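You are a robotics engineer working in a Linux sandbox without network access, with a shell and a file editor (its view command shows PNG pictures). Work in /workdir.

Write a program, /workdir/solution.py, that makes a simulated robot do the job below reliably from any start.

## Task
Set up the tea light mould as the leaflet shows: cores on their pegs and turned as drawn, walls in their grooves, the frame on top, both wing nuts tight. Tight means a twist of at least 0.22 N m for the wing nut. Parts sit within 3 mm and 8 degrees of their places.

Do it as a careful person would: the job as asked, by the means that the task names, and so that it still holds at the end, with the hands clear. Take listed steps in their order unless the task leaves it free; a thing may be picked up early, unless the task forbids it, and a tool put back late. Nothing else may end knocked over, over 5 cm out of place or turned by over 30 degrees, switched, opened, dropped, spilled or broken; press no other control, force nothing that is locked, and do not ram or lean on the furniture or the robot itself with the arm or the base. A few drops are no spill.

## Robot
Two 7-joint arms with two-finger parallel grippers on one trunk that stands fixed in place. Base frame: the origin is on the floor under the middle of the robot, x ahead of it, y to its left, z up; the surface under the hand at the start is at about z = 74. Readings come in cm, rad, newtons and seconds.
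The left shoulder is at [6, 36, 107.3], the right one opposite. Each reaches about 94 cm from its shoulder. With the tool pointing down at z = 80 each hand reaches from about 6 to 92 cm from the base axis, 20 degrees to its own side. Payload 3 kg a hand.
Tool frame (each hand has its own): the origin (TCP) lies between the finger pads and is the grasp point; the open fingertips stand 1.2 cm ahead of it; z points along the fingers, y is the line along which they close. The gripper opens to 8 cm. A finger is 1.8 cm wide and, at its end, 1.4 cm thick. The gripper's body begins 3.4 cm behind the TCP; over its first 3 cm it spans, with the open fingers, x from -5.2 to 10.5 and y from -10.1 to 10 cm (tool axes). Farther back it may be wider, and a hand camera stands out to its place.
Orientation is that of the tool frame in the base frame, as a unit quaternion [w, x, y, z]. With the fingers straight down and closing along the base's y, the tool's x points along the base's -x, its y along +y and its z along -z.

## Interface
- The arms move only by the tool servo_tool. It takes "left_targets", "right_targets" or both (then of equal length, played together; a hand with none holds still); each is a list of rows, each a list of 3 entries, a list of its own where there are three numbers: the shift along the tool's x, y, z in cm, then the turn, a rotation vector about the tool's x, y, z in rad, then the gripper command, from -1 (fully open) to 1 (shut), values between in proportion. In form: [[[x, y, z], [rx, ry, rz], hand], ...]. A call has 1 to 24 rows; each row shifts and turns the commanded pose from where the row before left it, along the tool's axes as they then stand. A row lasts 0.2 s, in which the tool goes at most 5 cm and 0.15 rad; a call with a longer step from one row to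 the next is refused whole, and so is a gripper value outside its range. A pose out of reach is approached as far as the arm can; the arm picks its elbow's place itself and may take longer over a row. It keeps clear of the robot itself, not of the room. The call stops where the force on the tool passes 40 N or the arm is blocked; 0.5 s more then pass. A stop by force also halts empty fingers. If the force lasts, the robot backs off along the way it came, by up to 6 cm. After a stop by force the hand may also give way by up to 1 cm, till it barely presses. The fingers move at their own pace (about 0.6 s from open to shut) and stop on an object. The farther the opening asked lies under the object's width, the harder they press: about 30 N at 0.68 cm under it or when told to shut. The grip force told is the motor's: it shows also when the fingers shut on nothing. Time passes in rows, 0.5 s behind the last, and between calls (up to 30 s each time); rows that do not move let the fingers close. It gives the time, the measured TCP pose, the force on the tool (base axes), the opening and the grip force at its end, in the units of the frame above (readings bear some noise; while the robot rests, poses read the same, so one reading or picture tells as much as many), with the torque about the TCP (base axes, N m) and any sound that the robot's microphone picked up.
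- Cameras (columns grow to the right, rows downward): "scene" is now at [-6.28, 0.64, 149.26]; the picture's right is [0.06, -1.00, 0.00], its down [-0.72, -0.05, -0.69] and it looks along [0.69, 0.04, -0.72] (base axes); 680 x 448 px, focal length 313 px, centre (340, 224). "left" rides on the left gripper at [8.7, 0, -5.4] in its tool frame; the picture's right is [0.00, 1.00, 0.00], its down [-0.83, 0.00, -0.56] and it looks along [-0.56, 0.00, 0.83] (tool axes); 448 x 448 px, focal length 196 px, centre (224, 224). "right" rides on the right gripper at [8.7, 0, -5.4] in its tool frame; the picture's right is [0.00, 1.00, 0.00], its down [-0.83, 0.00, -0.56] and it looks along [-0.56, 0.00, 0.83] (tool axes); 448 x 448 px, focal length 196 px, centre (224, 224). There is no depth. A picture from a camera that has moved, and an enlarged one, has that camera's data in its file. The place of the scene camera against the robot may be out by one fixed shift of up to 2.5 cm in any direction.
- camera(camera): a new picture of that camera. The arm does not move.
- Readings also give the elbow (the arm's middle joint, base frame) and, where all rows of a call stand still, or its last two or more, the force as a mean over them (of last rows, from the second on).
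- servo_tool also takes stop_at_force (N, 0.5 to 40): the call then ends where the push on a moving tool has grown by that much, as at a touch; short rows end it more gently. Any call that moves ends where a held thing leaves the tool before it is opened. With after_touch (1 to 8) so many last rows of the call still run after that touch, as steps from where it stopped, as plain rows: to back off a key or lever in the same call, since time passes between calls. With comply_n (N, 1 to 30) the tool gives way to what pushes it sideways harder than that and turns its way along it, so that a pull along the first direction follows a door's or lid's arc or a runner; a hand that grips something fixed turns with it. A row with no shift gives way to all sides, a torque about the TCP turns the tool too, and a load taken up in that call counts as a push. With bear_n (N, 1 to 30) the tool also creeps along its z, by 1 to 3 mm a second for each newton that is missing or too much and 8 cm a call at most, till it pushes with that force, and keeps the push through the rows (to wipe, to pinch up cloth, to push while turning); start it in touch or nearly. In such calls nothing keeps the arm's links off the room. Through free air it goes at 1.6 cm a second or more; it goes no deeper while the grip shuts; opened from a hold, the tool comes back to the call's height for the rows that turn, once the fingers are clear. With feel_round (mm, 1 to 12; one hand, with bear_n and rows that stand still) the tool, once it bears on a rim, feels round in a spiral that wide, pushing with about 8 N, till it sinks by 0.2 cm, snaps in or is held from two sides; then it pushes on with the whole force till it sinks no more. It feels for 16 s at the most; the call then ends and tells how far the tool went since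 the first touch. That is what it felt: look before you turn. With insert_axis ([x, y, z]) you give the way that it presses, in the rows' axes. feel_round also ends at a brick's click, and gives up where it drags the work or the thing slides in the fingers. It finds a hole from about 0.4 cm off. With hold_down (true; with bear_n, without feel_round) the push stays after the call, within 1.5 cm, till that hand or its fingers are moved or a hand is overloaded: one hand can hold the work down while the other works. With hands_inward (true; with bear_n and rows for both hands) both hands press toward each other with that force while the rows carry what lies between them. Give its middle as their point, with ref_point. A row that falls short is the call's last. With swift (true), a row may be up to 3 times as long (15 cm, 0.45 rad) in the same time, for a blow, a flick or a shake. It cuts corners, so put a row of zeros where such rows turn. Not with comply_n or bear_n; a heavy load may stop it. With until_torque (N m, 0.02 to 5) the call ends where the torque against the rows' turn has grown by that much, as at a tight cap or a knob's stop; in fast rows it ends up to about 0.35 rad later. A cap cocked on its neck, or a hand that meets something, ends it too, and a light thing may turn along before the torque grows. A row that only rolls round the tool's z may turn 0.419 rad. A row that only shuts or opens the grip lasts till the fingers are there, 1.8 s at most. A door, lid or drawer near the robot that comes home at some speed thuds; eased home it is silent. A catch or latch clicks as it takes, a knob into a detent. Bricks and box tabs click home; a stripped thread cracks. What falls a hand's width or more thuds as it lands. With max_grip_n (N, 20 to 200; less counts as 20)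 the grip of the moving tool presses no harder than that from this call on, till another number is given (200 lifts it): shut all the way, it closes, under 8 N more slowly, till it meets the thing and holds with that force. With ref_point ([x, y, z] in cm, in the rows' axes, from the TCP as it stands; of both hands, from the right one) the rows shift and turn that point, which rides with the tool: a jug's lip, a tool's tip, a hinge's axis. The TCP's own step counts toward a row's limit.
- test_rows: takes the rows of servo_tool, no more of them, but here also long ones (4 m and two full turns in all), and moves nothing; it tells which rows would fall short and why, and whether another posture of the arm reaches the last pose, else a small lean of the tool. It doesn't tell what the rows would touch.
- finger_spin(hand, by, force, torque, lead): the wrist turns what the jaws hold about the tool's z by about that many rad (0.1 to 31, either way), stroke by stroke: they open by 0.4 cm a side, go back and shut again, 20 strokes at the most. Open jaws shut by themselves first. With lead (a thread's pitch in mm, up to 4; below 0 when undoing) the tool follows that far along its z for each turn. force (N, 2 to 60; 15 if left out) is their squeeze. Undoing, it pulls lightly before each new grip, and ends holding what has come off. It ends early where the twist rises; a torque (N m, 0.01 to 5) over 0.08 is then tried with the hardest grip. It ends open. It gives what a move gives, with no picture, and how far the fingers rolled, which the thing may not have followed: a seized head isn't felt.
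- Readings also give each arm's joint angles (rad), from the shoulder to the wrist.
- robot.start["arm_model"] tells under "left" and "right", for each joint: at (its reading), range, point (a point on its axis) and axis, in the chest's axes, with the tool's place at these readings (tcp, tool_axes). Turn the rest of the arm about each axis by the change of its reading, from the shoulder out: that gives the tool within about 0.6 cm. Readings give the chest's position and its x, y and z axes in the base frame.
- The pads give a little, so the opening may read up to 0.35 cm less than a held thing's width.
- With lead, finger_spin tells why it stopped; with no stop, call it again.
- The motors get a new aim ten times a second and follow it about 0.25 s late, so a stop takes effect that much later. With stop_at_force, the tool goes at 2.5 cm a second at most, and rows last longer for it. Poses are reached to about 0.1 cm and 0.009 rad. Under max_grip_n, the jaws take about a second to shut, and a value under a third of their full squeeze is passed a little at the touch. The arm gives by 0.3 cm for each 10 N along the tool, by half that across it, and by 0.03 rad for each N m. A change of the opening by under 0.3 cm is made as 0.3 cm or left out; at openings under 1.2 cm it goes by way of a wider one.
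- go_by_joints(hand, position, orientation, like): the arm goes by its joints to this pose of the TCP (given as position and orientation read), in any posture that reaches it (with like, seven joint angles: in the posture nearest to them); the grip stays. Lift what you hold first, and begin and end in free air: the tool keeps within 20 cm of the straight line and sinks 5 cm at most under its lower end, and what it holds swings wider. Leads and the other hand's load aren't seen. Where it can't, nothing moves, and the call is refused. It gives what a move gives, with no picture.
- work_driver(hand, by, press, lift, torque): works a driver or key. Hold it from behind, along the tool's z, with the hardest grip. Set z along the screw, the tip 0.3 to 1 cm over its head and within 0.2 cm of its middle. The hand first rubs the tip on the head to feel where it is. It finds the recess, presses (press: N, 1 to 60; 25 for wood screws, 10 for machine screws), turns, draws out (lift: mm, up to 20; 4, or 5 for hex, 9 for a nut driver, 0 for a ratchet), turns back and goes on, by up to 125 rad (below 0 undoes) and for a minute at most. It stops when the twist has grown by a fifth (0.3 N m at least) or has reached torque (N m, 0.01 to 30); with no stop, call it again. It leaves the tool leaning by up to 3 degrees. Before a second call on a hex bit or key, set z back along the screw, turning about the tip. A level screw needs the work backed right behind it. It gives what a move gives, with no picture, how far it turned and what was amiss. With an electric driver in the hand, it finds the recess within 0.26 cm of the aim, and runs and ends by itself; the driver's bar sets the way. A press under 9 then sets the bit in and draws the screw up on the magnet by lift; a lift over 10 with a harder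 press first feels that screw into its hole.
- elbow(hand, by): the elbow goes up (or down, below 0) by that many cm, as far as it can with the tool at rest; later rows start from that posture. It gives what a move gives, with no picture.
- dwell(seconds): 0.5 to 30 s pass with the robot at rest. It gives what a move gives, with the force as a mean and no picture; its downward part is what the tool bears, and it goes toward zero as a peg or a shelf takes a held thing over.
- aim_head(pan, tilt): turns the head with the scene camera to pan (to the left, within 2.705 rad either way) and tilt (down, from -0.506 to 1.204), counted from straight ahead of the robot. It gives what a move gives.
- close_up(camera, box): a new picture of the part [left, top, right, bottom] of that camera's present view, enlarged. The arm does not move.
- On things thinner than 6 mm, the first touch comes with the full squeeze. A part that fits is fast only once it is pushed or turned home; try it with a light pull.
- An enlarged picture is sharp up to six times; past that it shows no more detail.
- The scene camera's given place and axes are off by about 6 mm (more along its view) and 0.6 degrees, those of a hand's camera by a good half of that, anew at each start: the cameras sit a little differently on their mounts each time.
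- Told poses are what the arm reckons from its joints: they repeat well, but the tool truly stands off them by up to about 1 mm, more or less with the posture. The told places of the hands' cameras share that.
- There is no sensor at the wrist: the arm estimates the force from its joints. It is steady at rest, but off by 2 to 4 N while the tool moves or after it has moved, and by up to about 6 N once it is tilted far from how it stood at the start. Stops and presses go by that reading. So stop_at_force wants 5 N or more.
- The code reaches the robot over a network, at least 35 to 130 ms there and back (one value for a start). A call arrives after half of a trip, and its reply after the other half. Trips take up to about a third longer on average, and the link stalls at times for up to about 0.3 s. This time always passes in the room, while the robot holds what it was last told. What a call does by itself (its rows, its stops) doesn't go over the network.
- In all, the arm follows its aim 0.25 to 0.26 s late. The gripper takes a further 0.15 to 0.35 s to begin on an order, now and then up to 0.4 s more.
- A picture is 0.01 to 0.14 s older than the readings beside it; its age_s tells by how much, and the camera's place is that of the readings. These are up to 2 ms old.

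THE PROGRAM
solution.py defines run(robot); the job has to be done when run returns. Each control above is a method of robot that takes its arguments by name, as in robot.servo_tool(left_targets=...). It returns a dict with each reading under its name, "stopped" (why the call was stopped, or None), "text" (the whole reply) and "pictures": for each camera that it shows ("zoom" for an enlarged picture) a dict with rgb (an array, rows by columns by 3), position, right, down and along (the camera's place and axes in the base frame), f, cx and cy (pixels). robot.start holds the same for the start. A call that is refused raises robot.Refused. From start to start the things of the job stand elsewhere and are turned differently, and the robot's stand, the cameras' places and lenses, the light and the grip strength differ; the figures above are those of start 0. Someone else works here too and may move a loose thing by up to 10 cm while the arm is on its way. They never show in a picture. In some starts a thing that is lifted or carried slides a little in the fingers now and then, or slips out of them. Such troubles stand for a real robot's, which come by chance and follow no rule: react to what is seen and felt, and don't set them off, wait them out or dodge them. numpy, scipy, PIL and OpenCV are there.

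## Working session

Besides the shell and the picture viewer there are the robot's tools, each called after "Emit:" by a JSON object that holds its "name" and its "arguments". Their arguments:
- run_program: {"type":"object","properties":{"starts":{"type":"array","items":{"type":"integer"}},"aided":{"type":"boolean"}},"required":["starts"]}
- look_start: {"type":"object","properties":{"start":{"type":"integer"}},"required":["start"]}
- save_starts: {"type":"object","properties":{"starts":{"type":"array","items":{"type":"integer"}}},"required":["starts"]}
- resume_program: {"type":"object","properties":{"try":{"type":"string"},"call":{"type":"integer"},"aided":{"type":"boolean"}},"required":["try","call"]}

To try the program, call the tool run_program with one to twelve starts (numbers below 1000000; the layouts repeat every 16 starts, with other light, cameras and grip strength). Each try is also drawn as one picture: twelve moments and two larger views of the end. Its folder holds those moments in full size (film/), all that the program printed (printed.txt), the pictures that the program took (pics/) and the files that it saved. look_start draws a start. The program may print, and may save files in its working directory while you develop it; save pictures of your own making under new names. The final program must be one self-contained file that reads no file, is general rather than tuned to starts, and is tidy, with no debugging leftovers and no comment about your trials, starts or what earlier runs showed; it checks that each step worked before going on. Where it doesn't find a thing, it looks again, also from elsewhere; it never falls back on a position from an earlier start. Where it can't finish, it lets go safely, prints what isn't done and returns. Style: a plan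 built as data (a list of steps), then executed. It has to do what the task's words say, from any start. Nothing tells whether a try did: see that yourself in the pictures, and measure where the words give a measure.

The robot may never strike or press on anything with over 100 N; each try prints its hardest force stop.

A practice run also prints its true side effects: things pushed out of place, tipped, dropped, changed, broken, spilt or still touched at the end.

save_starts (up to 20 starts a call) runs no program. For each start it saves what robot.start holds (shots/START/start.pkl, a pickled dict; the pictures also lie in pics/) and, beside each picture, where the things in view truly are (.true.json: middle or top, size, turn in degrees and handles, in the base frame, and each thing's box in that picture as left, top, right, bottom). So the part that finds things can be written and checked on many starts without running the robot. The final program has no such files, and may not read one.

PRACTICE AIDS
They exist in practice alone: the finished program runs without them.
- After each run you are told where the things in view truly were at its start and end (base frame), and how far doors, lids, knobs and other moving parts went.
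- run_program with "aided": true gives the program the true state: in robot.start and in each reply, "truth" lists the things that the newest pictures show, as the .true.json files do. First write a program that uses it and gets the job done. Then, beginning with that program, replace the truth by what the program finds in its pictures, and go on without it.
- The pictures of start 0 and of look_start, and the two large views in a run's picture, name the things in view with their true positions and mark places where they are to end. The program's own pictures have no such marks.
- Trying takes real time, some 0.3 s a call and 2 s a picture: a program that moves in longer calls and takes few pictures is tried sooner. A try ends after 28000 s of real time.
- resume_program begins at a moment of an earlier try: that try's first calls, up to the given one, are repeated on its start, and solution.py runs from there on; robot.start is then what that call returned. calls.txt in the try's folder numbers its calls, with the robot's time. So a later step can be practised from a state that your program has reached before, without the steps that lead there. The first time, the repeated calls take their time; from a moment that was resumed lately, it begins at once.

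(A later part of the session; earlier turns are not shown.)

```bash
cd /workdir && cat src/d_world.py
```

```text
# ---------------------------------------------------------------- what stands where

ON_BOARD = spread(1, 0.01, 0.002, 0.3)


class World:
    """The board, the leaflet, the side wall, the mould's base and the parts, as last seen."""

    def __init__(self):
        self.board = self.leaflet = self.base = None
        self.wall_y = -np.inf
        self.loose, self.placed, self.not_found = [], [], []

    def things(self, but=()):
        known = [self.leaflet, self.base] + self.placed + self.loose
        return [t for t in known if t is not None and t not in but]

    def bodies(self, but=()):
        return [t.body for t in self.things(but)]

    def placed_bodies(self):
        return [t.body for t in self.placed]

    def points(self, but=()):
        return np.vstack([t.skin for t in self.things(but)])

    def seat(self, step):
        """Where a step's part belongs; for a cross wall, as the grooved walls stand."""
        seat = self.base.pose @ step.place
        walls = [t.pose for t in self.placed if t.kind is WALL]
        if step.kind is CROSS and len(walls) == 2:
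            grooves = np.array([(x, 0.2, 4.5) for x in (-9, -3, 3, 9)])
            ends = [min(apply(at, grooves), key=lambda p: np.linalg.norm(p - seat[:3, 3])) for at in walls]
            ends = sorted(apply(inverse(seat), np.array(ends)) * (1, 1, 0), key=lambda p: p[1])
            seat = seat @ pose(np.mean(ends, axis=0), swing(Y, ends[1] - ends[0]))
        return seat

    def on_mould(self, thing):
        """How far a loose thing lies off the base, seen from above."""
        return BASE.plain.distance(apply(inverse(self.base.pose), thing.skin) * (1, 1, 0) + Z).min()

    def move_base(self, at):
        """Sets the base's pose, and takes along what is mounted on it."""
        for thing in self.placed:
            thing.pose = at @ inverse(self.base.pose) @ thing.pose
        self.base.pose = at

    def inset(self, points):
        """How far within the board's rim the points lie, seen from above."""
        local = apply(inverse(self.board.pose), points)
        return (BOARD.solid.high[:2] - np.abs(local[..., :2])).min(-1)

    def floor(self, points, grow=0.0):
        return np.where(self.inset(points) > -grow, BOARD_TOP, TABLE_TOP)

    def headroom(self, points):
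        """How far the points stay from the table, the board and the side wall."""
        board = np.maximum(points[..., 2] - BOARD_TOP, -self.inset(points))
        return np.minimum(np.minimum(board, points[..., 2] - TABLE_TOP), points[..., 1] - self.wall_y)

    def find_board(self, views):
        spots = lattice(45, 70, 0, step=1.0) + (60, 0, BOARD_TOP)
        purple = sum(v.sample(v.mask("purple"), spots).astype(int) for v in views)
        purple = (purple > 0.5 * sum(v.shows(spots).astype(int) for v in views)).reshape(91, 141)
        _, labels, sizes, _ = cv2.connectedComponentsWithStats(purple.astype(np.uint8))
        if len(sizes) < 2 or sizes[1:, 4].max() < 600:
            return False
        spots = spots[labels.ravel() == 1 + sizes[1:, 4].argmax(), :2]
        (x, y), (a, b), angle = cv2.minAreaRect(spots.astype(np.float32))
        heading = (np.radians(angle + 90 * (a < b)) % np.pi) - np.pi
        at = pose((x, y, TABLE_TOP), turn(heading * Z))
        self.board = Thing(BOARD, fit(BOARD.solid, at, views, spread(3, 0.01, 0.001, 0.1), (2, 1, 0.6)))
        self.leaflet = Thing(LEAFLET, self.board.pose @ pose(36 * Y))
        return True

    def find_side_wall(self, views):
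        """The table ends at a wall on the right, where its wood gives way to grey."""
        y = np.arange(self.board.middle[1] - 42, -100, -0.5)
        wood, seen = 0, 0
        for x in self.board.middle[0] + np.arange(-12, 13, 4):
            line = np.c_[np.full(len(y), x), y, np.full(len(y), TABLE_TOP)]
            for view in views:
                shown = view.shows(line) & view.clear(line)
                seen, wood = seen + shown, wood + (shown & view.sample(view.mask("wood"), line))
        self.wall_y = y[np.argmax(np.cumsum(wood - 0.5 * seen))] + 1.0

    def find_leaflet(self, views):
        turns = turn(np.outer(np.radians(np.arange(-40, 41, 4)), Z)) @ self.board.pose[:3, :3]
        behind = apply(self.board.pose, 36 * Y)
        slopes = [outline_slopes(v, "grey", self.things([self.leaflet]), behind, 1.2)[:1] for v in views]
        poses, offsets = LEAFLET.lying(turns, *behind[:2], TABLE_TOP), lattice(14, 30, 0, step=1.0)
        scores = sweep(LEAFLET.solid, poses, offsets, views, slopes, count=120)
        self.leaflet = Thing(LEAFLET, best_poses(LEAFLET, poses, offsets, scores, 1)[0][0])

    def floors(self, spot, size):
        """The heights at which a thing of the size may lie about a spot: table, board or mould."""
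        floors = {float(self.floor(spot, grow)) for grow in (-3, 3)}
        if self.base and BASE.plain.distance(apply(inverse(self.base.pose), spot) * (1, 1, 0)) < 2 + 0.4 * size:
            top = max([BOARD_TOP + 2.5] + [t.skin[:, 2].max() for t in self.placed if t.kind is not NUT])
            floors |= set(np.arange(BOARD_TOP + 0.75, top + 0.4, 0.75))
        return np.array(sorted(floors))

    def rest_search(self, kind, spot, half, step, views, slopes, count):
        """The best outlines of a thing that lies level about a spot, with their scores."""
        poses = kind.lying(resting_turns(kind, 1.5 * step), *spot[:2], 0)
        lifts = np.outer(self.floors(spot, kind.solid.radius), Z)
        offsets = (lattice(half, half, 0, step=step) + lifts[:, None]).reshape(-1, 3)
        return best_poses(kind, poses, offsets, sweep(kind.plain, poses, offsets, views, slopes, 32), count)

    def outlines(self, kind, views, slopes, margin):
        """Poses at which wide views show an outline like the kind's, the clearest first."""
        spots = apply(self.board.pose, lattice(41 + margin, 17 + margin, 0, step=0.7) + 1.5 * Z)
        spots = spots[spots[:, 1] > self.wall_y + 2]
        if self.base:
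            spots = np.vstack([spots, apply(self.base.pose, lattice(14, 6, 2.8, step=0.7) + 4.5 * Z)])
        rims = sum(v.sample(np.abs(sum(s)[1:-1, 1:-1]) > 0.4, spots).astype(int)
                   for v, s in zip(views, slopes))
        seen = sum(v.shows(spots).astype(int) for v in views)
        inward = circle(min(kind.solid.high[:2]), 8)[:, None]
        tiles = np.unique(np.round((spots[rims > 0.3 * seen, :2] + inward).reshape(-1, 2) / 6), axis=0)
        found = []
        for x, y in 6 * tiles:
            spot = np.array([x, y, BOARD_TOP])
            showing = [(v, s) for v, s in zip(views, slopes) if v.shows(spot, -30)]
            if showing:
                found += self.rest_search(kind, spot, 3, 0.4 if kind is NUT else 0.5, *zip(*showing), 1)
        return [at for at, score in sorted(found, key=lambda f: -f[1]) if score > 0.25]

    def merit(self, kind, at, views, slopes):
        """How well wide views bear out a thing at the pose; less on the mould or where none was found."""
        others, skin = self.bodies(), apply(at, kind.plain.skin)
        shown = sum(np.mean(v.shows(skin) & v.clear(skin, others)) for v in views)
        rims = sweep(kind.plain, at[None], np.zeros((1, 3)), views, slopes)[0, 0]
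        misses = sum(t.kind is kind and np.linalg.norm(t.middle - apply(at, kind.pivot)) < 2.5
                     for t in self.not_found)
        misses += self.base is not None and self.on_mould(Thing(kind, at)) < 0
        return Match(kind, at, views, others).edges * rims / (shown + 0.8) * 0.6 ** misses

    def scan(self, kind, count, views, margin, before=()):
        """Up to so many things of the kind that wide views show and the known ones leave unexplained.

        One of those that were there before is kept if it is found where it was.
        """
        slopes = [outline_slopes(v, kind.colour, self.things(), self.board.middle, 0.45) for v in views]
        found = [(1.5 * self.merit(kind, t.pose, views, slopes), t) for t in before]
        for at in self.outlines(kind, views, slopes, margin):
            new = all(mismatch(kind, at, t.pose) > 1.2 for _, t in found)
            if len(found) < 2 * count + 10 and new and self.vacant(kind, at, []):
                at = fit(kind.plain, at, views, spread(1, 0.1, 0.01, 1), (0.6, 0.45, 0.3), self.bodies())
                found.append((self.merit(kind, at, views, slopes), Thing(kind, at)))
        things = []
        for merit, thing in sorted(found, key=lambda f: -f[0]):
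            if merit > 0.03 and len(things) < count and self.vacant(kind, thing.pose, things):
                things.append(thing)
        return things

    def locate(self, thing, views):
        """The best match for a thing about where it was: as it was, lying level, or lying anyhow."""
        kind, known, near = thing.kind, self.things([thing]), thing.middle
        others, long = self.bodies([thing]), kind.solid.radius > 5
        step, free = 0.4 if long else 0.25, spread(2, 1, 0.5, 1)

        def best(poses):
            matches = [refined(kind, at, views, others, free) for at in poses]
            return max(matches, key=lambda m: m.score - max(0, self.sunk(thing, m.pose) - 0.25))

        def slopes(cell):
            return [outline_slopes(v, kind.colour, known, near, cell) for v in views]

        starts = [at for at, _ in self.rest_search(kind, near, 3, step, views, slopes(step), 4)]
        match = best([thing.pose] + starts)
        if match.score < 0.62 or self.sunk(thing, match.pose) > 0.25:
            starts.append(match.pose)
            for width, count, cell in ((3.0, 1500, 0.7), (1.2, 800, 0.4), (0.4, 400, 0.25)):
                cell *= 1.4 if long else 1
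                poses = np.vstack([starts] + [jostled(kind, at, width, count // len(starts)) for at in starts])
                offsets = lattice(*[(1 + (width > 2)) * cell] * 3, step=cell)
                scores = sweep(kind.plain, poses, offsets, views, slopes(cell))
                starts = [at for at, _ in best_poses(kind, poses, offsets, scores, 10)]
            match = best([match.pose] + starts)
        match = best_variant(kind, match.pose, views, others, thing.pose)
        match = refined(kind, match.pose, views, others, free, 0.17)
        hover = self.headroom(apply(match.pose, kind.solid.corners)).min()
        for at, weights in ((self.laid(kind, match.pose), ON_BOARD),
                            (shifted(match.pose, -hover * Z), spread(1, 0.01, 0.1, 0.1))):
            if mismatch(kind, at, match.pose) < 0.45:
                resting = refined(kind, at, views, others, weights, 0.17)
                if resting.edges > match.edges - 0.06:
                    return resting
        return match

    def locate_fitted(self, step, thing, views):
        """The best match for a part in its place; for a nut, at any heading and height on its stud."""
        stud, others = self.seat(step)[:2, 3], self.bodies([thing])
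        if step.kind is not NUT:
            return refined(step.kind, thing.pose, views, others, spread(0.1, 0.1, 0.02, 0.02), 0.25)
        starts = [pose(np.r_[stud, BOARD_TOP + FRAME_TOP + height], turn(k * np.pi / 6 * Z))
                  for height in (0.1, 0.6) for k in range(6)]
        matches = [refined(NUT, at, views, others, spread(0.04, 0.3, 0.02, 0.5)) for at in starts]
        return max(matches, key=lambda m: m.edges)

    def sunk(self, thing, at):
        """How deep a thing at the pose would stand in the table, the board or the mould."""
        skin = apply(at, thing.kind.solid.skin)
        solids = [t.body for t in [self.base] + self.placed if t is not thing]
        return -min([self.headroom(skin).min()] + [s.distance(apply(inverse(T), skin)).min() for s, T in solids])

    def laid(self, kind, at):
        """The nearest pose in which the kind lies level on the board or the table."""
        ups = np.array([v[:3, :3] @ R[2] for R in kind.rests for v in kind.alike]) @ at[:3, :3].T
        up, pivot = ups[ups[:, 2].argmax()], apply(at, kind.pivot)
        return kind.lying(swing(up, Z) @ at[:3, :3], *pivot[:2], self.floor(pivot))

    def vacant(self, kind, at, more):
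        """Whether a thing of the kind could lie there beside those known."""
        pivot = apply(at, kind.pivot)
        points = np.vstack([t.skin for t in self.things() + more])
        at = shifted(at, np.outer((0, 0.8), Z))
        twins = [t for t in self.things() + more if t.kind is kind and np.linalg.norm(t.middle - pivot) < 1.8]
        return not twins and kind.solid.room(at, points).max() > -0.4
```

```bash
cd /workdir && cat src/e_arm.py src/f_planner.py
```

```text
# ---------------------------------------------------------------- the arms

PALM_FRONT = Solid(PALM.pieces[:1], step=3)
# Balls that hold an arm: share of the way from elbow to wrist, offset towards the trunk, radius.
LINKS = np.array([(0, -5.5, 6), (0, 5.5, 6), (0.2, 0, 6), (0.4, 0, 6), (0.6, 2, 6), (0.8, 7, 5), (1, 7, 5.5),
                  (1, 0, 7.5)])
GRIP_FORCE = 35


class Trouble(Exception):
    """A step did not go as meant."""


class Lost(Trouble):
    """A thing is not where it was thought to be."""

    def __init__(self, thing, how="is not where it was"):
        super().__init__(f"the {thing.kind.name} {how}")
        self.thing = thing


class Load:
    """A thing in a hand: grasp is the tool's pose in the thing's own axes."""

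    def __init__(self, thing, grasp, width):
        self.thing, self.grasp, self.width = thing, grasp, width


class Arm:
    """One arm with its gripper and camera, and a model of its joints."""

    def __init__(self, robot, side, readings):
        self.robot, self.side, self.readings = robot, side, readings
        self.sign = 1 if side == "left" else -1
        model = robot.start["arm_model"][side]
        chest = pose(robot.start["chest position"], np.transpose(robot.start["chest axes"]))
        self.points, self.axes = apply(chest, model["point"]), unit(model["axis"]) @ chest[:3, :3].T
        self.zero_tool = chest @ pose(model["tcp"], np.transpose(model["tool_axes"]))
        self.zero, self.limits = np.array(model["at"]), np.array(model["range"])
        self.aim, self.opening, self.load = self.tool, FULL_GAP, None
        self.mount, self.cast = np.eye(4), colour_cast(robot.start["pictures"][side])

    # ------------------------------------------------------------ readings

    @property
    def tool(self):
        w, x, y, z = self.readings[self.side + "_orientation"]
        return pose(self.readings[self.side + "_position"], Rotation.from_quat([x, y, z, w]).as_matrix())

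    @property
    def gap(self):
        return self.readings[self.side + "_finger_gap"]

    @property
    def order(self):
        return float(1 - self.opening / 4)

    @property
    def joints(self):
        return np.array(self.readings[self.side + "_joint angles"])

    @property
    def bodies(self):
        return [(PALM_FRONT, self.tool)] + [(FINGER, T) for T in finger_poses(self.tool, self.gap)]

    def holding(self):
        """The present grasp, as the one offer to move the load."""
        return {self: (self.load.grasp[None], np.array([self.load.width]), np.zeros(1))}

    # ------------------------------------------------------------ the model

    def forward(self, q):
        """Tool poses, and each joint's point and axis, for rows of joint angles."""
        T, points, axes = np.eye(4), [], []
        for k in range(7):
            R = turn(np.outer(q[:, k] - self.zero[k], self.axes[k]))
            T = T @ pose(self.points[k] - R @ self.points[k], R)
            points.append(apply(T, self.points[k]))
            axes.append(T[:, :3, :3] @ self.axes[k])
        return T @ self.zero_tool, np.stack(points, 1), np.stack(axes, 1)

    def solve(self, tools, margin=0.2):
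        """Joint angles for tool poses, with the elbow up, and which of the poses they reach."""
        home = np.array([0, 0.3, 0, 2.0, 0, 0.7, 0])
        q = np.tile(home, (len(tools), 1))
        for turn_number in range(30):
            T, points, axes = self.forward(q)
            z = T[:, :3, 2]
            miss = np.c_[(tools - T)[:, :3, 3] / 30, np.cross(z, tools[:, :3, 2])]
            turning = axes - z[:, None] * np.sum(axes * z[:, None], -1, keepdims=True)
            J = np.concatenate([np.cross(axes, T[:, None, :3, 3] - points) / 30, turning], -1)[:, :6]
            pull = (home - q)[:, :6] * (0.3 if turn_number < 22 else 0)
            want = miss - np.einsum("njk,nj->nk", J, pull)
            normal = np.swapaxes(J, 1, 2) @ J + 0.003 * np.eye(6)
            step = pull + (J @ np.linalg.solve(normal, want[..., None]))[..., 0]
            q[:, :6] += step / np.maximum(1, np.abs(step).max(1, keepdims=True) / 0.4)
            q = q.clip(self.limits[:, 0] + 0.06, self.limits[:, 1] - 0.06)
            q[:, 3] = q[:, 3].clip(0.6, None)
        roll = np.arctan2(np.sum(np.cross(T[:, :3, 0], tools[:, :3, 0]) * axes[:, 6], -1),
                          np.sum(T[:, :3, 0] * tools[:, :3, 0], -1))
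        middle, half = self.limits[6].mean(), np.ptp(self.limits[6]) / 2
        q[:, 6] = middle + (roll - middle + np.pi) % (2 * np.pi) - np.pi
        return q, (np.linalg.norm(miss, axis=1) < 0.006) & (np.abs(q[:, 6] - middle) < half - margin)

    def track(self, tools):
        """The joint angles with which the arm will follow the poses: it moves its joints least."""
        rows = [self.joints]
        for tool in np.repeat(tools, 2, axis=0):
            T, points, axes = (v[0] for v in self.forward(rows[-1][None]))
            J = np.c_[np.cross(axes, T[:3, 3] - points), 30 * axes].T
            rows.append(rows[-1] + np.linalg.pinv(J) @ (difference(tool, T) * np.repeat((1, 30), 3)))
        return np.array(rows[2::2])

    def roll_room(self):
        """How far the tool can still roll backwards and forwards about its z."""
        room = np.abs(self.limits[6] - self.joints[6]) - 0.2
        return room if self.axes[6] @ self.zero_tool[:3, 2] > 0 else room[::-1]

    def slack(self, q):
        return np.minimum(q - self.limits[:, 0], self.limits[:, 1] - q)

    def strain(self, q):
        """A cost for postures near the stretched arm or a joint's limit."""
        return 6 * np.maximum(0, 1.1 - q[:, 3]) + 4 * np.maximum(0, 0.5 - self.slack(q)).sum(1)

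    def links(self, q):
        """The middles of the balls of LINKS."""
        _, points, axes = self.forward(q)
        return np.stack([(1 - s) * points[:, 3] + s * points[:, 5] - self.sign * aside * axes[:, 5 if s else 3]
                         for s, aside, _ in LINKS], 1)

    def skin(self, tool=None, q=None):
        """Points on the hand and the arm, as they stand or at a pose."""
        tool, q = (self.tool, self.joints) if tool is None else (tool, q)
        ball = unit(lattice(1, 1, 1, step=0.5))
        arm = self.links(q[None])[0][:, None] + LINKS[:, 2, None, None] * ball
        hand = [apply(tool, PALM.skin)] + [apply(T, FINGER.skin) for T in finger_poses(tool, self.gap)]
        return np.vstack(hand + list(arm))

    # ------------------------------------------------------------ moving

    def call(self, name, **arguments):
        reply = getattr(self.robot, name)(**arguments)
        self.readings.update(reply)
        if self.load is not None:
            self.load.thing.pose = self.tool @ inverse(self.load.grasp)
        return reply

    def rows(self, poses):
        steps = [inverse(A) @ B for A, B in zip(poses, poses[1:])]
        return {self.side + "_targets": [[T[:3, 3].tolist(), turn_vector(T[:3, :3]).tolist(), self.order]
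                                         for T in steps]}

    def can_follow(self, path):
        some = np.unique(np.linspace(0, len(path) - 1, 25).round().astype(int))
        reply = self.robot.test_rows(**self.rows([path[k] for k in some]))
        return "row" not in str(reply.get(self.side + " hand would fall short"))

    def follow(self, path, step=4.5, **options):
        """Moves through the poses; tells why it stopped early, if it did."""
        poses = [self.aim]
        for goal in path:
            poses += between(poses[-1], goal, step, 0.135 if self.load is None else 0.1)
        for first in range(0, len(poses) - 1, 24):
            stopped = self.stretch(poses[first:first + 25], **options)
            if stopped:
                return stopped
        return None

    def stretch(self, poses, **options):
        """One call's worth of poses; a small miss at their end is made up for once."""
        goal = poses[-1]
        for _ in range(2):
            stopped = self.call("servo_tool", **self.rows([self.aim, *poses[1:]]), **options)["stopped"]
            distance, angle = apart(self.tool, goal)
            there = not stopped and distance < 0.3 and angle < 0.03
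            self.aim = nudged(goal, 0.3 * difference(self.tool, goal)) if there else self.tool
            self.check_load()
            if there or stopped or distance > 2 or angle > 0.2:
                break
            poses = [self.aim, *between(self.aim, goal, 1.0, 0.1)]
        return stopped or (None if distance < 0.5 and angle < 0.05 else "the arm fell short")

    def check_load(self):
        if self.load is not None and self.gap < self.load.width - 0.7:
            thing, self.load = self.load.thing, None
            raise Lost(thing, "slipped out of the fingers")

    def go(self, *path, step=4.5, **options):
        stopped = self.follow(path, step, **options)
        if stopped:
            raise Trouble(f"a move of the {self.side} arm ended early: {stopped}")

    def straighten(self):
        """Brings the elbow back on top, from where it has wandered, with the tool where it is."""
        q, reached = self.solve(self.aim[None], margin=0)
        count = int(np.abs(q[0] - self.joints).max() / 0.25 + 0.2) * reached[0]
        x, y, z, w = Rotation.from_matrix(self.aim[:3, :3]).as_quat().tolist()
        for like in np.linspace(self.joints, q[0], count + 1)[1:]:
            with contextlib.suppress(self.robot.Refused):
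                self.call("go_by_joints", hand=self.side, position=self.aim[:3, 3].tolist(),
                          orientation=[w, x, y, z], like=like.tolist())
            self.check_load()

    def press(self, force, **options):
        """Creeps straight down till the tool bears with the force."""
        still = [[[0, 0, 0], [0, 0, 0], self.order]] * 5
        reply = self.call("servo_tool", **{self.side + "_targets": still}, bear_n=force,
                          insert_axis=(-self.tool[2, :3]).tolist(), **options)
        self.aim = self.tool
        self.check_load()
        return reply

    def roll(self, angle, step=0.4, **options):
        """Rolls the tool about its z; tells how far it came, and why it stopped early, if it did."""
        count, goal = int(np.clip(np.ceil(abs(angle) / step), 1, 24)), self.aim @ pose(R=turn(angle * Z))
        rows = [[[0, 0, 0], [0, 0, angle / count], self.order]] * count
        halfway = self.tool @ pose(R=turn(angle / 2 * Z))
        stopped = self.call("servo_tool", **{self.side + "_targets": rows}, **options)["stopped"]
        self.aim = self.tool if stopped or apart(self.tool, goal)[1] > 0.05 else goal
        return angle / 2 + turn_vector((inverse(halfway) @ self.tool)[:3, :3])[2], stopped

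    def set_gap(self, gap, **options):
        self.opening = min(gap, FULL_GAP)
        still = [[[0, 0, 0], [0, 0, 0], self.order]] * 3
        self.call("servo_tool", **{self.side + "_targets": still}, **options)

    def shut(self):
        self.set_gap(0, max_grip_n=GRIP_FORCE)

    # ------------------------------------------------------------ looking

    def view(self, about=None, radius=0.0):
        """The hand camera's picture, or its enlarged part that shows a ball."""
        if about is None:
            picture = self.call("camera", camera=self.side)["pictures"][self.side]
        else:
            local = apply(inverse(self.tool @ CAMERA @ self.mount), about)
            scale = CAMERA_FOCUS / max(local[2], 1.0)
            half = np.clip(radius * scale * np.linalg.norm(local) / max(local[2], 1.0), 38, CAMERA_SIZE / 2)
            u, v = np.clip(CAMERA_SIZE / 2 + scale * local[:2], half, CAMERA_SIZE - half)
            frame = [int(u - half), int(v - half), int(u + half), int(v + half)]
            picture = self.call("close_up", camera=self.side, box=frame)["pictures"]["zoom"]
        return View(picture, self.cast, self.mount, self.bodies)
# ---------------------------------------------------------------- planning

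SAFE_HEIGHT = BOARD_TOP + 5.4
PICK_SLACK, RELEASE_SLACK = 1.0, 0.6
REGRASP_COST = 5.0


def tilt(tools):
    return np.arccos(np.clip(-tools[..., 2, 2], -1, 1))


def way_out(tool):
    """The direction nearest to up in which open jaws slide off what lies between them."""
    return unit(Z - tool[:3, 1] * tool[2, 1])


def headed(heading, pitch=0.0):
    """The tool pointing down, turned about the vertical, and pitched so that its camera rises."""
    return turn(np.multiply.outer(heading, Z)) @ turn(np.multiply.outer(pitch, Y)) @ DOWN


def crossing(arm, A, B, back):
    """Poses from A to B that bow back towards the robot, turning as an even move of the joints would."""
    a, b = arm.track(between(arm.aim, A, 6, 1))[-1], arm.solve(B[None], margin=0)[0][0]

    def turns(count):
        return arm.forward(np.linspace(a, b, count))[0][:, :3, :3]

    angle = np.linalg.norm(turn_vector(turns(9)[1:] @ np.swapaxes(turns(9)[:-1], 1, 2)), axis=1).sum()
    count = int(2 + max((np.linalg.norm((B - A)[:3, 3]) + 2 * abs(back)) / 4.2, angle / 0.09))
    s = np.linspace(0, 1, count)[:, None]
    way = pose(A[:3, 3] + s * (B - A)[:3, 3] - back * np.sin(np.pi * s) ** 0.5 * X, turns(count))
    return [*way[1:-1], B]


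def least_cost(offers):
    return min(costs.min() for _, _, costs in offers.values())


class Move:
    """An arm takes a thing by a grasp and puts it at a pose, which may be its seat."""

    def __init__(self, cost=np.inf, arm=None, grasp=None, width=None, to=None, home=False):
        self.cost, self.arm, self.grasp, self.width, self.to, self.home = cost, arm, grasp, width, to, home

    def __lt__(self, other):
        return self.cost < other.cost


class Planner:
    """Chooses grasps, places, viewpoints and ways that keep the arms clear of what is known."""

    def __init__(self, world, arms):
        self.world, self.arms = world, arms

    def other(self, arm):
        return self.arms[arm is self.arms[0]]

    def parking(self, arm):
        return pose((46, max(40 * arm.sign, self.world.wall_y + 17), 112), DOWN)

    def obstacles(self, arm, but=(), parked=True):
        """Points on the known things and on the other arm, parked or as it stands."""
        other = self.other(arm)
        rest = self.parking(other)
        skin = other.skin(rest, other.solve(rest[None])[0][0]) if parked else other.skin()
        held = [arm.load.thing] if arm.load else []
        return np.vstack([self.world.points(held + list(but)), skin])

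    def room(self, solid, poses, points, most):
        hull = solid.skin if solid is FINGER else solid.corners
        room = np.minimum(self.world.headroom(apply(poses, hull)).min(-1), most)
        room[room > 0] = np.minimum(room[room > 0], solid.room(poses[room > 0], points, most))
        return room

    def link_room(self, arm, q, points):
        balls = arm.links(q)
        gaps = np.minimum(cKDTree(points).query(balls, distance_upper_bound=15)[0], self.world.headroom(balls))
        return (gaps - LINKS[:, 2]).min(-1)

    def ease(self, arm, tools, gaps, points, most_tilt=1.0):
< truncated lines 326-329 >
...n(tools)), FULL_GAP)
        k = np.flatnonzero((tilt(tools) < most_tilt) & (np.abs(tools[:, 2, 1]) < 0.65))
        for solid, poses, least, ample in [(FINGER, T, 0.08, 0.5) for T in finger_poses(tools, gaps)] + [
                (PALM, tools, 0.25, 1.5)]:
            room = self.room(solid, poses[k], points, ample)
            cost[k] += 2.5 * ((ample - room) / (ample - least)) ** 2
            k = k[room > least]
        result = np.full(len(tools), np.inf)
        if len(k):
            q, reached = arm.solve(tools[k])
            room = self.link_room(arm, q, points)
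            reached &= arm.solve(shifted(tools[k], 5 * Z))[1]
            cost[k] += arm.strain(q) + 0.5 * np.maximum(0, 4 - room)
            result[k] = np.where(reached & (room > 0.5), cost[k], np.inf)
        return result

    # ------------------------------------------------------------ ways

    def clearance(self, arm, tools, points):
        """How far the hand and its load stay from the points, and how low they reach."""
        gaps = [arm.gap] if arm.load else [arm.gap, arm.opening]
        bodies = [(PALM, tools)] + [(FINGER, T) for gap in gaps for T in finger_poses(tools, gap)]
        if arm.load:
            bodies.append((arm.load.thing.kind.solid, tools @ inverse(arm.load.grasp)))
        room = np.min([self.room(solid, poses, points, 2.0) for solid, poses in bodies], axis=0)
        return room, np.min([apply(poses, solid.corners)[..., 2].min(-1) for solid, poses in bodies], axis=0)

    def raised(self, arm, tool):
        """The pose straight above at which the hand and its load may travel."""
        tools = shifted(tool, np.outer(np.arange(0, 18, 0.5), Z))
        room, lowest = self.clearance(arm, tools, self.obstacles(arm, parked=False))
        return tools[np.argmax(np.minimum(room, 1.2) - 10 * (lowest < SAFE_HEIGHT))]

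    def route(self, arm, goal):
        """Poses that lead clear of everything to the goal or, if that is too low, to above it; or None."""
        points = self.obstacles(arm, parked=False)
        ends = np.array([arm.aim, self.raised(arm, goal)])
        need = min(1.0, self.clearance(arm, ends, points)[0].min() - 0.1)
        link_need = min(0.0, self.link_room(arm, arm.joints[None], points)[0] - 0.3)
        heights = ends[:, 2, 3]
        tops = [0] + [heights.max() + rise for rise in (0, 2, 4.5, 8, 14, 22)]
        for top, back in sorted(itertools.product(tops, (0, 7, -7, 15, -15)),
                                key=lambda c: max(c[0], tops[1]) + 0.5 * abs(c[1])):
            A, B = shifted(ends, np.outer(np.maximum(top - heights, 0), Z))
            path = [ends[0], *between(ends[0], A, 4, 1), *crossing(arm, A, B, back), *between(B, ends[1], 4, 1)]
            halves = [nudged(P, difference(Q, P) / 2) for P, Q in zip(path, path[1:])]
            room, lowest = self.clearance(arm, np.array(path + halves), points)
            if room.min() > need and lowest.min() > min(SAFE_HEIGHT, lowest[0]) - 0.5:
                q = arm.track(path)
                free = arm.slack(q).min() > min(0.03, arm.slack(q[0]).min() - 0.01)
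                free &= np.abs(np.diff(q, axis=0)).max() < 0.6
                if free and self.link_room(arm, q, points).min() > link_need and arm.can_follow(path):
                    return [T for T, before in zip(path[1:], path) if not np.allclose(T, before)]
        return None

    def viewpoints(self, arm, thing, count, least=15.0):
        """The cost of, and the tool poses for, views of a thing from directions well apart."""
        near = max(least, 1.45 * thing.kind.solid.radius)
        heading, pitch, distance = np.array(list(itertools.product(
            np.arange(16) * np.pi / 8, (0.35, 0, -0.3), (near, 1.25 * near, 1.7 * near)))).T
        R = headed(heading, pitch)
        eyes = thing.middle - distance[:, None] * (R @ CAMERA[:3, 2])
        tools = pose(eyes - R @ CAMERA[:3, 3], R)
        points = self.obstacles(arm)
        cost = self.ease(arm, tools, FULL_GAP, points) - 2 * tilt(tools) + 4 * (distance / near - 1)
        room, lowest = self.clearance(arm, tools, points)
        cost[(room < 1.5) | (lowest < SAFE_HEIGHT)] = np.inf
        skin = thing.skin[::9]
        for k in np.flatnonzero(np.isfinite(cost)):
            cost[k] += 10 * np.mean(~in_sight(eyes[k], skin, self.world.bodies([thing] + self.world.placed)))
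        sights, roll = unit(eyes - thing.middle), arm.solve(tools)[0][:, 6]
        cost += CHANCE.uniform(0, 0.5, len(cost))
        total, chosen, last = 0, [], arm.joints[6]
        for _ in range(count):
            price = cost + 0.5 * np.abs(roll - last)
            k = price.argmin()
            if np.isfinite(price[k]):
                chosen.append(tools[k])
            total, last = total + price[k], roll[k]
            cost = cost + 25 * np.maximum(0, 0.8 - np.arccos(np.clip(sights @ sights[k], -1, 1))) ** 2 / 0.8
        return total, chosen

    def showings(self, arm):
        """Pairs of tool poses in which the other hand's camera sees the underside of the load."""
        viewer, pairs = self.other(arm), []
        lean = turn(-arm.sign * 1.0 * X) @ turn(np.outer(np.arange(12) * np.pi / 6, Z))
        R = turn(arm.sign * np.outer((0.6, 0.75, 0.9), X)) @ headed(arm.sign * np.pi / 2)
        for x, y, z in itertools.product((44, 51, 58), (0, 10), (87, 90, 94, 100)):
            spot = np.array([x, arm.sign * y, z])
            shows = pose(spot, lean) @ arm.load.grasp
            points = self.obstacles(arm)
            cost = self.ease(arm, shows, arm.gap, points, 1.6) - 3 * shows[:, 2, 0]
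            room, lowest = self.clearance(arm, shows, points)
            cost[(room < 1.9) | (lowest < SAFE_HEIGHT)] = np.inf
            show = shows[cost.argmin()]
            looks = pose(spot - R @ (20 * CAMERA[:3, 2] + CAMERA[:3, 3]), R)
            points = np.vstack([self.world.points(), arm.skin(show, arm.solve(show[None])[0][0])])
            price = self.ease(viewer, looks, FULL_GAP, points, 1.6) - 4 * tilt(looks)
            room, lowest = self.clearance(viewer, looks, points)
            price[(room < 1.9) | (lowest < SAFE_HEIGHT)] = np.inf
            pairs.append((cost.min() + price.min() + 0.3 * z, show, looks[price.argmin()]))
        return [pair[1:] for pair in sorted(pairs, key=lambda p: p[0])[:3] if np.isfinite(pair[0])]

    # ------------------------------------------------------------ grasps and places

    def offers(self, thing, doubt=0.0, gone=(), come=()):
        """For each arm (grasps, widths, costs) to take the thing, with some others gone or come."""
        kind, offers = thing.kind, {}
        holds = list(zip(kind.grasps, kind.widths, kind.costs))
        if kind is NUT and thing.pose[2, 2] < 0.7:
            holds += tip_pinches(thing.pose)
        grasps, widths, costs = (np.array(v) for v in zip(*holds))
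        for arm in self.arms:
            points = np.vstack([self.obstacles(arm, [thing, *gone])] + [t.skin for t in come])
            cost = costs + self.ease(arm, thing.pose @ grasps, widths + PICK_SLACK, points)
            offers[arm] = grasps, widths, cost + doubt * CHANCE.random(len(cost))
        return offers

    def releases(self, arm, thing, poses, grasps, gaps, most_tilt=1.0):
        """The ease of each grasp (columns) at each pose of the thing (rows)."""
        tools = (poses[:, None] @ grasps).reshape(-1, 4, 4)
        cost = self.ease(arm, tools, np.tile(gaps, len(poses)), self.obstacles(arm, [thing]), most_tilt)
        return cost.reshape(len(poses), len(grasps))

    def seatings(self, arm, thing, step, grasps, widths):
        """For each grasp the least cost of letting the thing go in its seat, and its pose then."""
        seat = self.world.seat(step)
        poses = np.array([shifted(seat @ T, short * Z) for T in step.turns for short in step.shortfalls])
        cost = self.releases(arm, thing, poses, grasps, widths + RELEASE_SLACK, step.most_tilt)
        tools = poses[:, None] @ grasps
        cost += 3 * tilt(tools) + 3 * np.tile(step.shortfalls, len(step.turns))[:, None]
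        cost += 12 * (widths > step.best_width)
        cost[np.linalg.norm((tools - seat)[..., :2, 3], axis=-1) > step.most_offset] = np.inf
        return cost.min(0), poses[cost.argmin(0)]

    def free_spots(self, thing, count):
        """Places on the board with room about them, not far out of the thing's way."""
        world, size = self.world, thing.kind.solid.radius
        spots = apply(world.board.pose, lattice(39, 15, 0, step=3))
        room = cKDTree(world.points([thing])[:, :2]).query(spots[:, :2])[0]
        detour = sum(np.linalg.norm(spots - t.middle, axis=1) for t in (thing, world.base))
        score = np.minimum(room, size + 9) + 3 * np.minimum(world.inset(spots), 6) - 0.08 * detour
        chosen = []
        for _ in range(count):
            chosen.append(spots[score.argmax()])
            score[np.linalg.norm(spots - chosen[-1], axis=1) < 10] = -np.inf
        return chosen

    def above_floor(self, at, grasps, gaps):
        """How freely each grasp stays off the board with the thing at the pose: 0 to 1, or less."""
        tools = at @ grasps
        fingers = [apply(T, FINGER.corners)[..., 2].min(-1) for T in finger_poses(tools, gaps)]
        palm = apply(tools, PALM.corners)[..., 2].min(-1)
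        room = np.minimum((np.min(fingers, axis=0) - BOARD_TOP - 0.08) / 0.4, (palm - BOARD_TOP - 0.25) / 1.2)
        return np.where(tilt(tools) < 1, np.minimum(room, 1), -1)

    def cheapest(self, thing, poses, offers, slack):
        """For each pose of the thing, all with the same side up, the cheapest offer that suits it."""
        moves = [Move() for _ in poses]
        for arm, (grasps, widths, costs) in offers.items():
            tools, room = poses[0] @ grasps, self.above_floor(poses[0], grasps, widths + slack)
            order = np.argsort(costs + 2.5 * tilt(tools) + 2.5 * (1 - room) ** 2)
            order = order[(room[order] > 0) & np.isfinite(costs[order])]
            k = order[np.unique(tools[order, :3, 0].round(1), axis=0, return_index=True)[1]]
            k = order[np.isin(order, k)][:14]
            if len(k):
                cost = self.releases(arm, thing, poses, grasps[k], widths[k] + slack) + costs[k]
                moves = [min(move, Move(row[j], arm, grasps[k[j]], widths[k[j]], at))
                         for move, row, j, at in zip(moves, cost, cost.argmin(1), poses)]
        return moves

    def rightings(self, thing, poses, offers, slack):
        """Like cheapest, for a nut: let go near upright it drops onto its foot, else it comes nearer."""
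        moves = [Move() for _ in poses]
        pitches = headed(0.0, np.arange(-0.7, 1.12, 0.05))
        for arm, (grasps, widths, costs) in offers.items():
            ways = []
            for k in np.argsort(costs)[:min(80, np.isfinite(costs).sum())]:
                leaning = NUT.lying(pitches @ grasps[k, :3, :3].T, 0, 0, 0)
                tools = leaning @ grasps[k]
                fingers = apply(finger_poses(tools, widths[k] + slack)[0], FINGER.corners)[..., 2].min(-1)
                drop = np.maximum(0, 0.4 - np.minimum(apply(tools, PALM.corners)[..., 2].min(-1), fingers + 0.25))
                lean = np.arccos(np.clip(leaning[:, 2, 2], -1, 1))
                price = np.where((lean < 0.6) & (drop < 0.15), 10 * lean ** 2, 10 + 6 * lean) + 8 * drop
                for j in np.argsort(price + 2 * tilt(tools))[:3:2]:
                    ways.append((price[j] + costs[k], k, shifted(leaning[j], drop[j] * Z)))
            for price, k, leaning in sorted(ways, key=lambda way: way[0])[:12]:
                cost = price + self.releases(arm, thing, poses @ leaning, grasps[[k]], widths[[k]] + slack, 1.15)
                moves = [min(move, Move(c, arm, grasps[k], widths[k], at @ leaning))
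                         for move, c, at in zip(moves, cost[:, 0], poses)]
        return moves

    def stops(self, thing, spots, finishes):
        """For each side that may be up: poses on the spots, and what it costs to go on from there."""
        kind, world, stops = thing.kind, self.world, []
        for rest in kind.set_downs:
            turns = turn(np.outer(np.arange(12) * np.pi / 6, Z)) @ rest
            poses = np.vstack([kind.lying(turns, *spot[:2], BOARD_TOP) for spot in spots])
            inside = world.inset(apply(poses, kind.solid.corners)).min(-1) > 0.5
            poses = poses[inside & (kind.solid.room(poses, world.points([thing])) > 1.5)]
            if len(poses):
                cost = np.array([move.cost for move in self.cheapest(thing, poses, finishes, PICK_SLACK)])
                if np.isfinite(cost).any():
                    k = np.isfinite(cost)
                    stops.append((poses[k], cost[k] + REGRASP_COST + 2 * kind.upset(rest)))
        return stops

    def leading_to(self, thing, stops):
        """For each arm and grasp, the cost of finishing by way of one of the stops."""
        kind, finishes = thing.kind, {}
        for arm in self.arms:
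            total = np.full(len(kind.grasps), np.inf)
            for poses, onward in stops:
                k = np.flatnonzero(self.above_floor(poses[0], kind.grasps, kind.widths + RELEASE_SLACK) > 0)
                some = CHANCE.permutation(len(poses))[:16]
                cost = self.releases(arm, thing, poses[some], kind.grasps[k], kind.widths[k] + RELEASE_SLACK)
                total[k] = np.minimum(total[k], (cost + onward[some, None]).min(0))
            finishes[arm] = kind.grasps, kind.widths, total + kind.costs
        return finishes

    def next_move(self, thing, step, offers, aside=False):
        """The move into the seat or else to a place from which the seat is best reached."""
        kind, best = thing.kind, Move()
        for arm, (grasps, widths, costs) in offers.items():
            k = np.flatnonzero(np.isfinite(costs))
            if len(k) and not aside:
                cost, poses = self.seatings(arm, thing, step, grasps[k], widths[k])
                j = np.argmin(cost + costs[k])
                best = min(best, Move(cost[j] + costs[k[j]], arm, grasps[k[j]], widths[k[j]], poses[j], True))
        if best.cost < REGRASP_COST + 4 or least_cost(offers) == np.inf:
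            return best
        finishes = {arm: (kind.grasps, kind.widths,
                          kind.costs + self.seatings(arm, thing, step, kind.grasps, kind.widths)[0])
                    for arm in self.arms}
        reaching = self.rightings if kind is NUT else self.cheapest
        for spot_count in (5, 8, 8):
            stops = self.stops(thing, self.free_spots(thing, spot_count), finishes)
            for poses, onward in stops:
                for move, cost in zip(reaching(thing, poses, offers, RELEASE_SLACK), onward):
                    move.cost += cost
                    best = min(best, move)
            if np.isfinite(best.cost):
                break
            finishes = self.leading_to(thing, stops)
        return best
```

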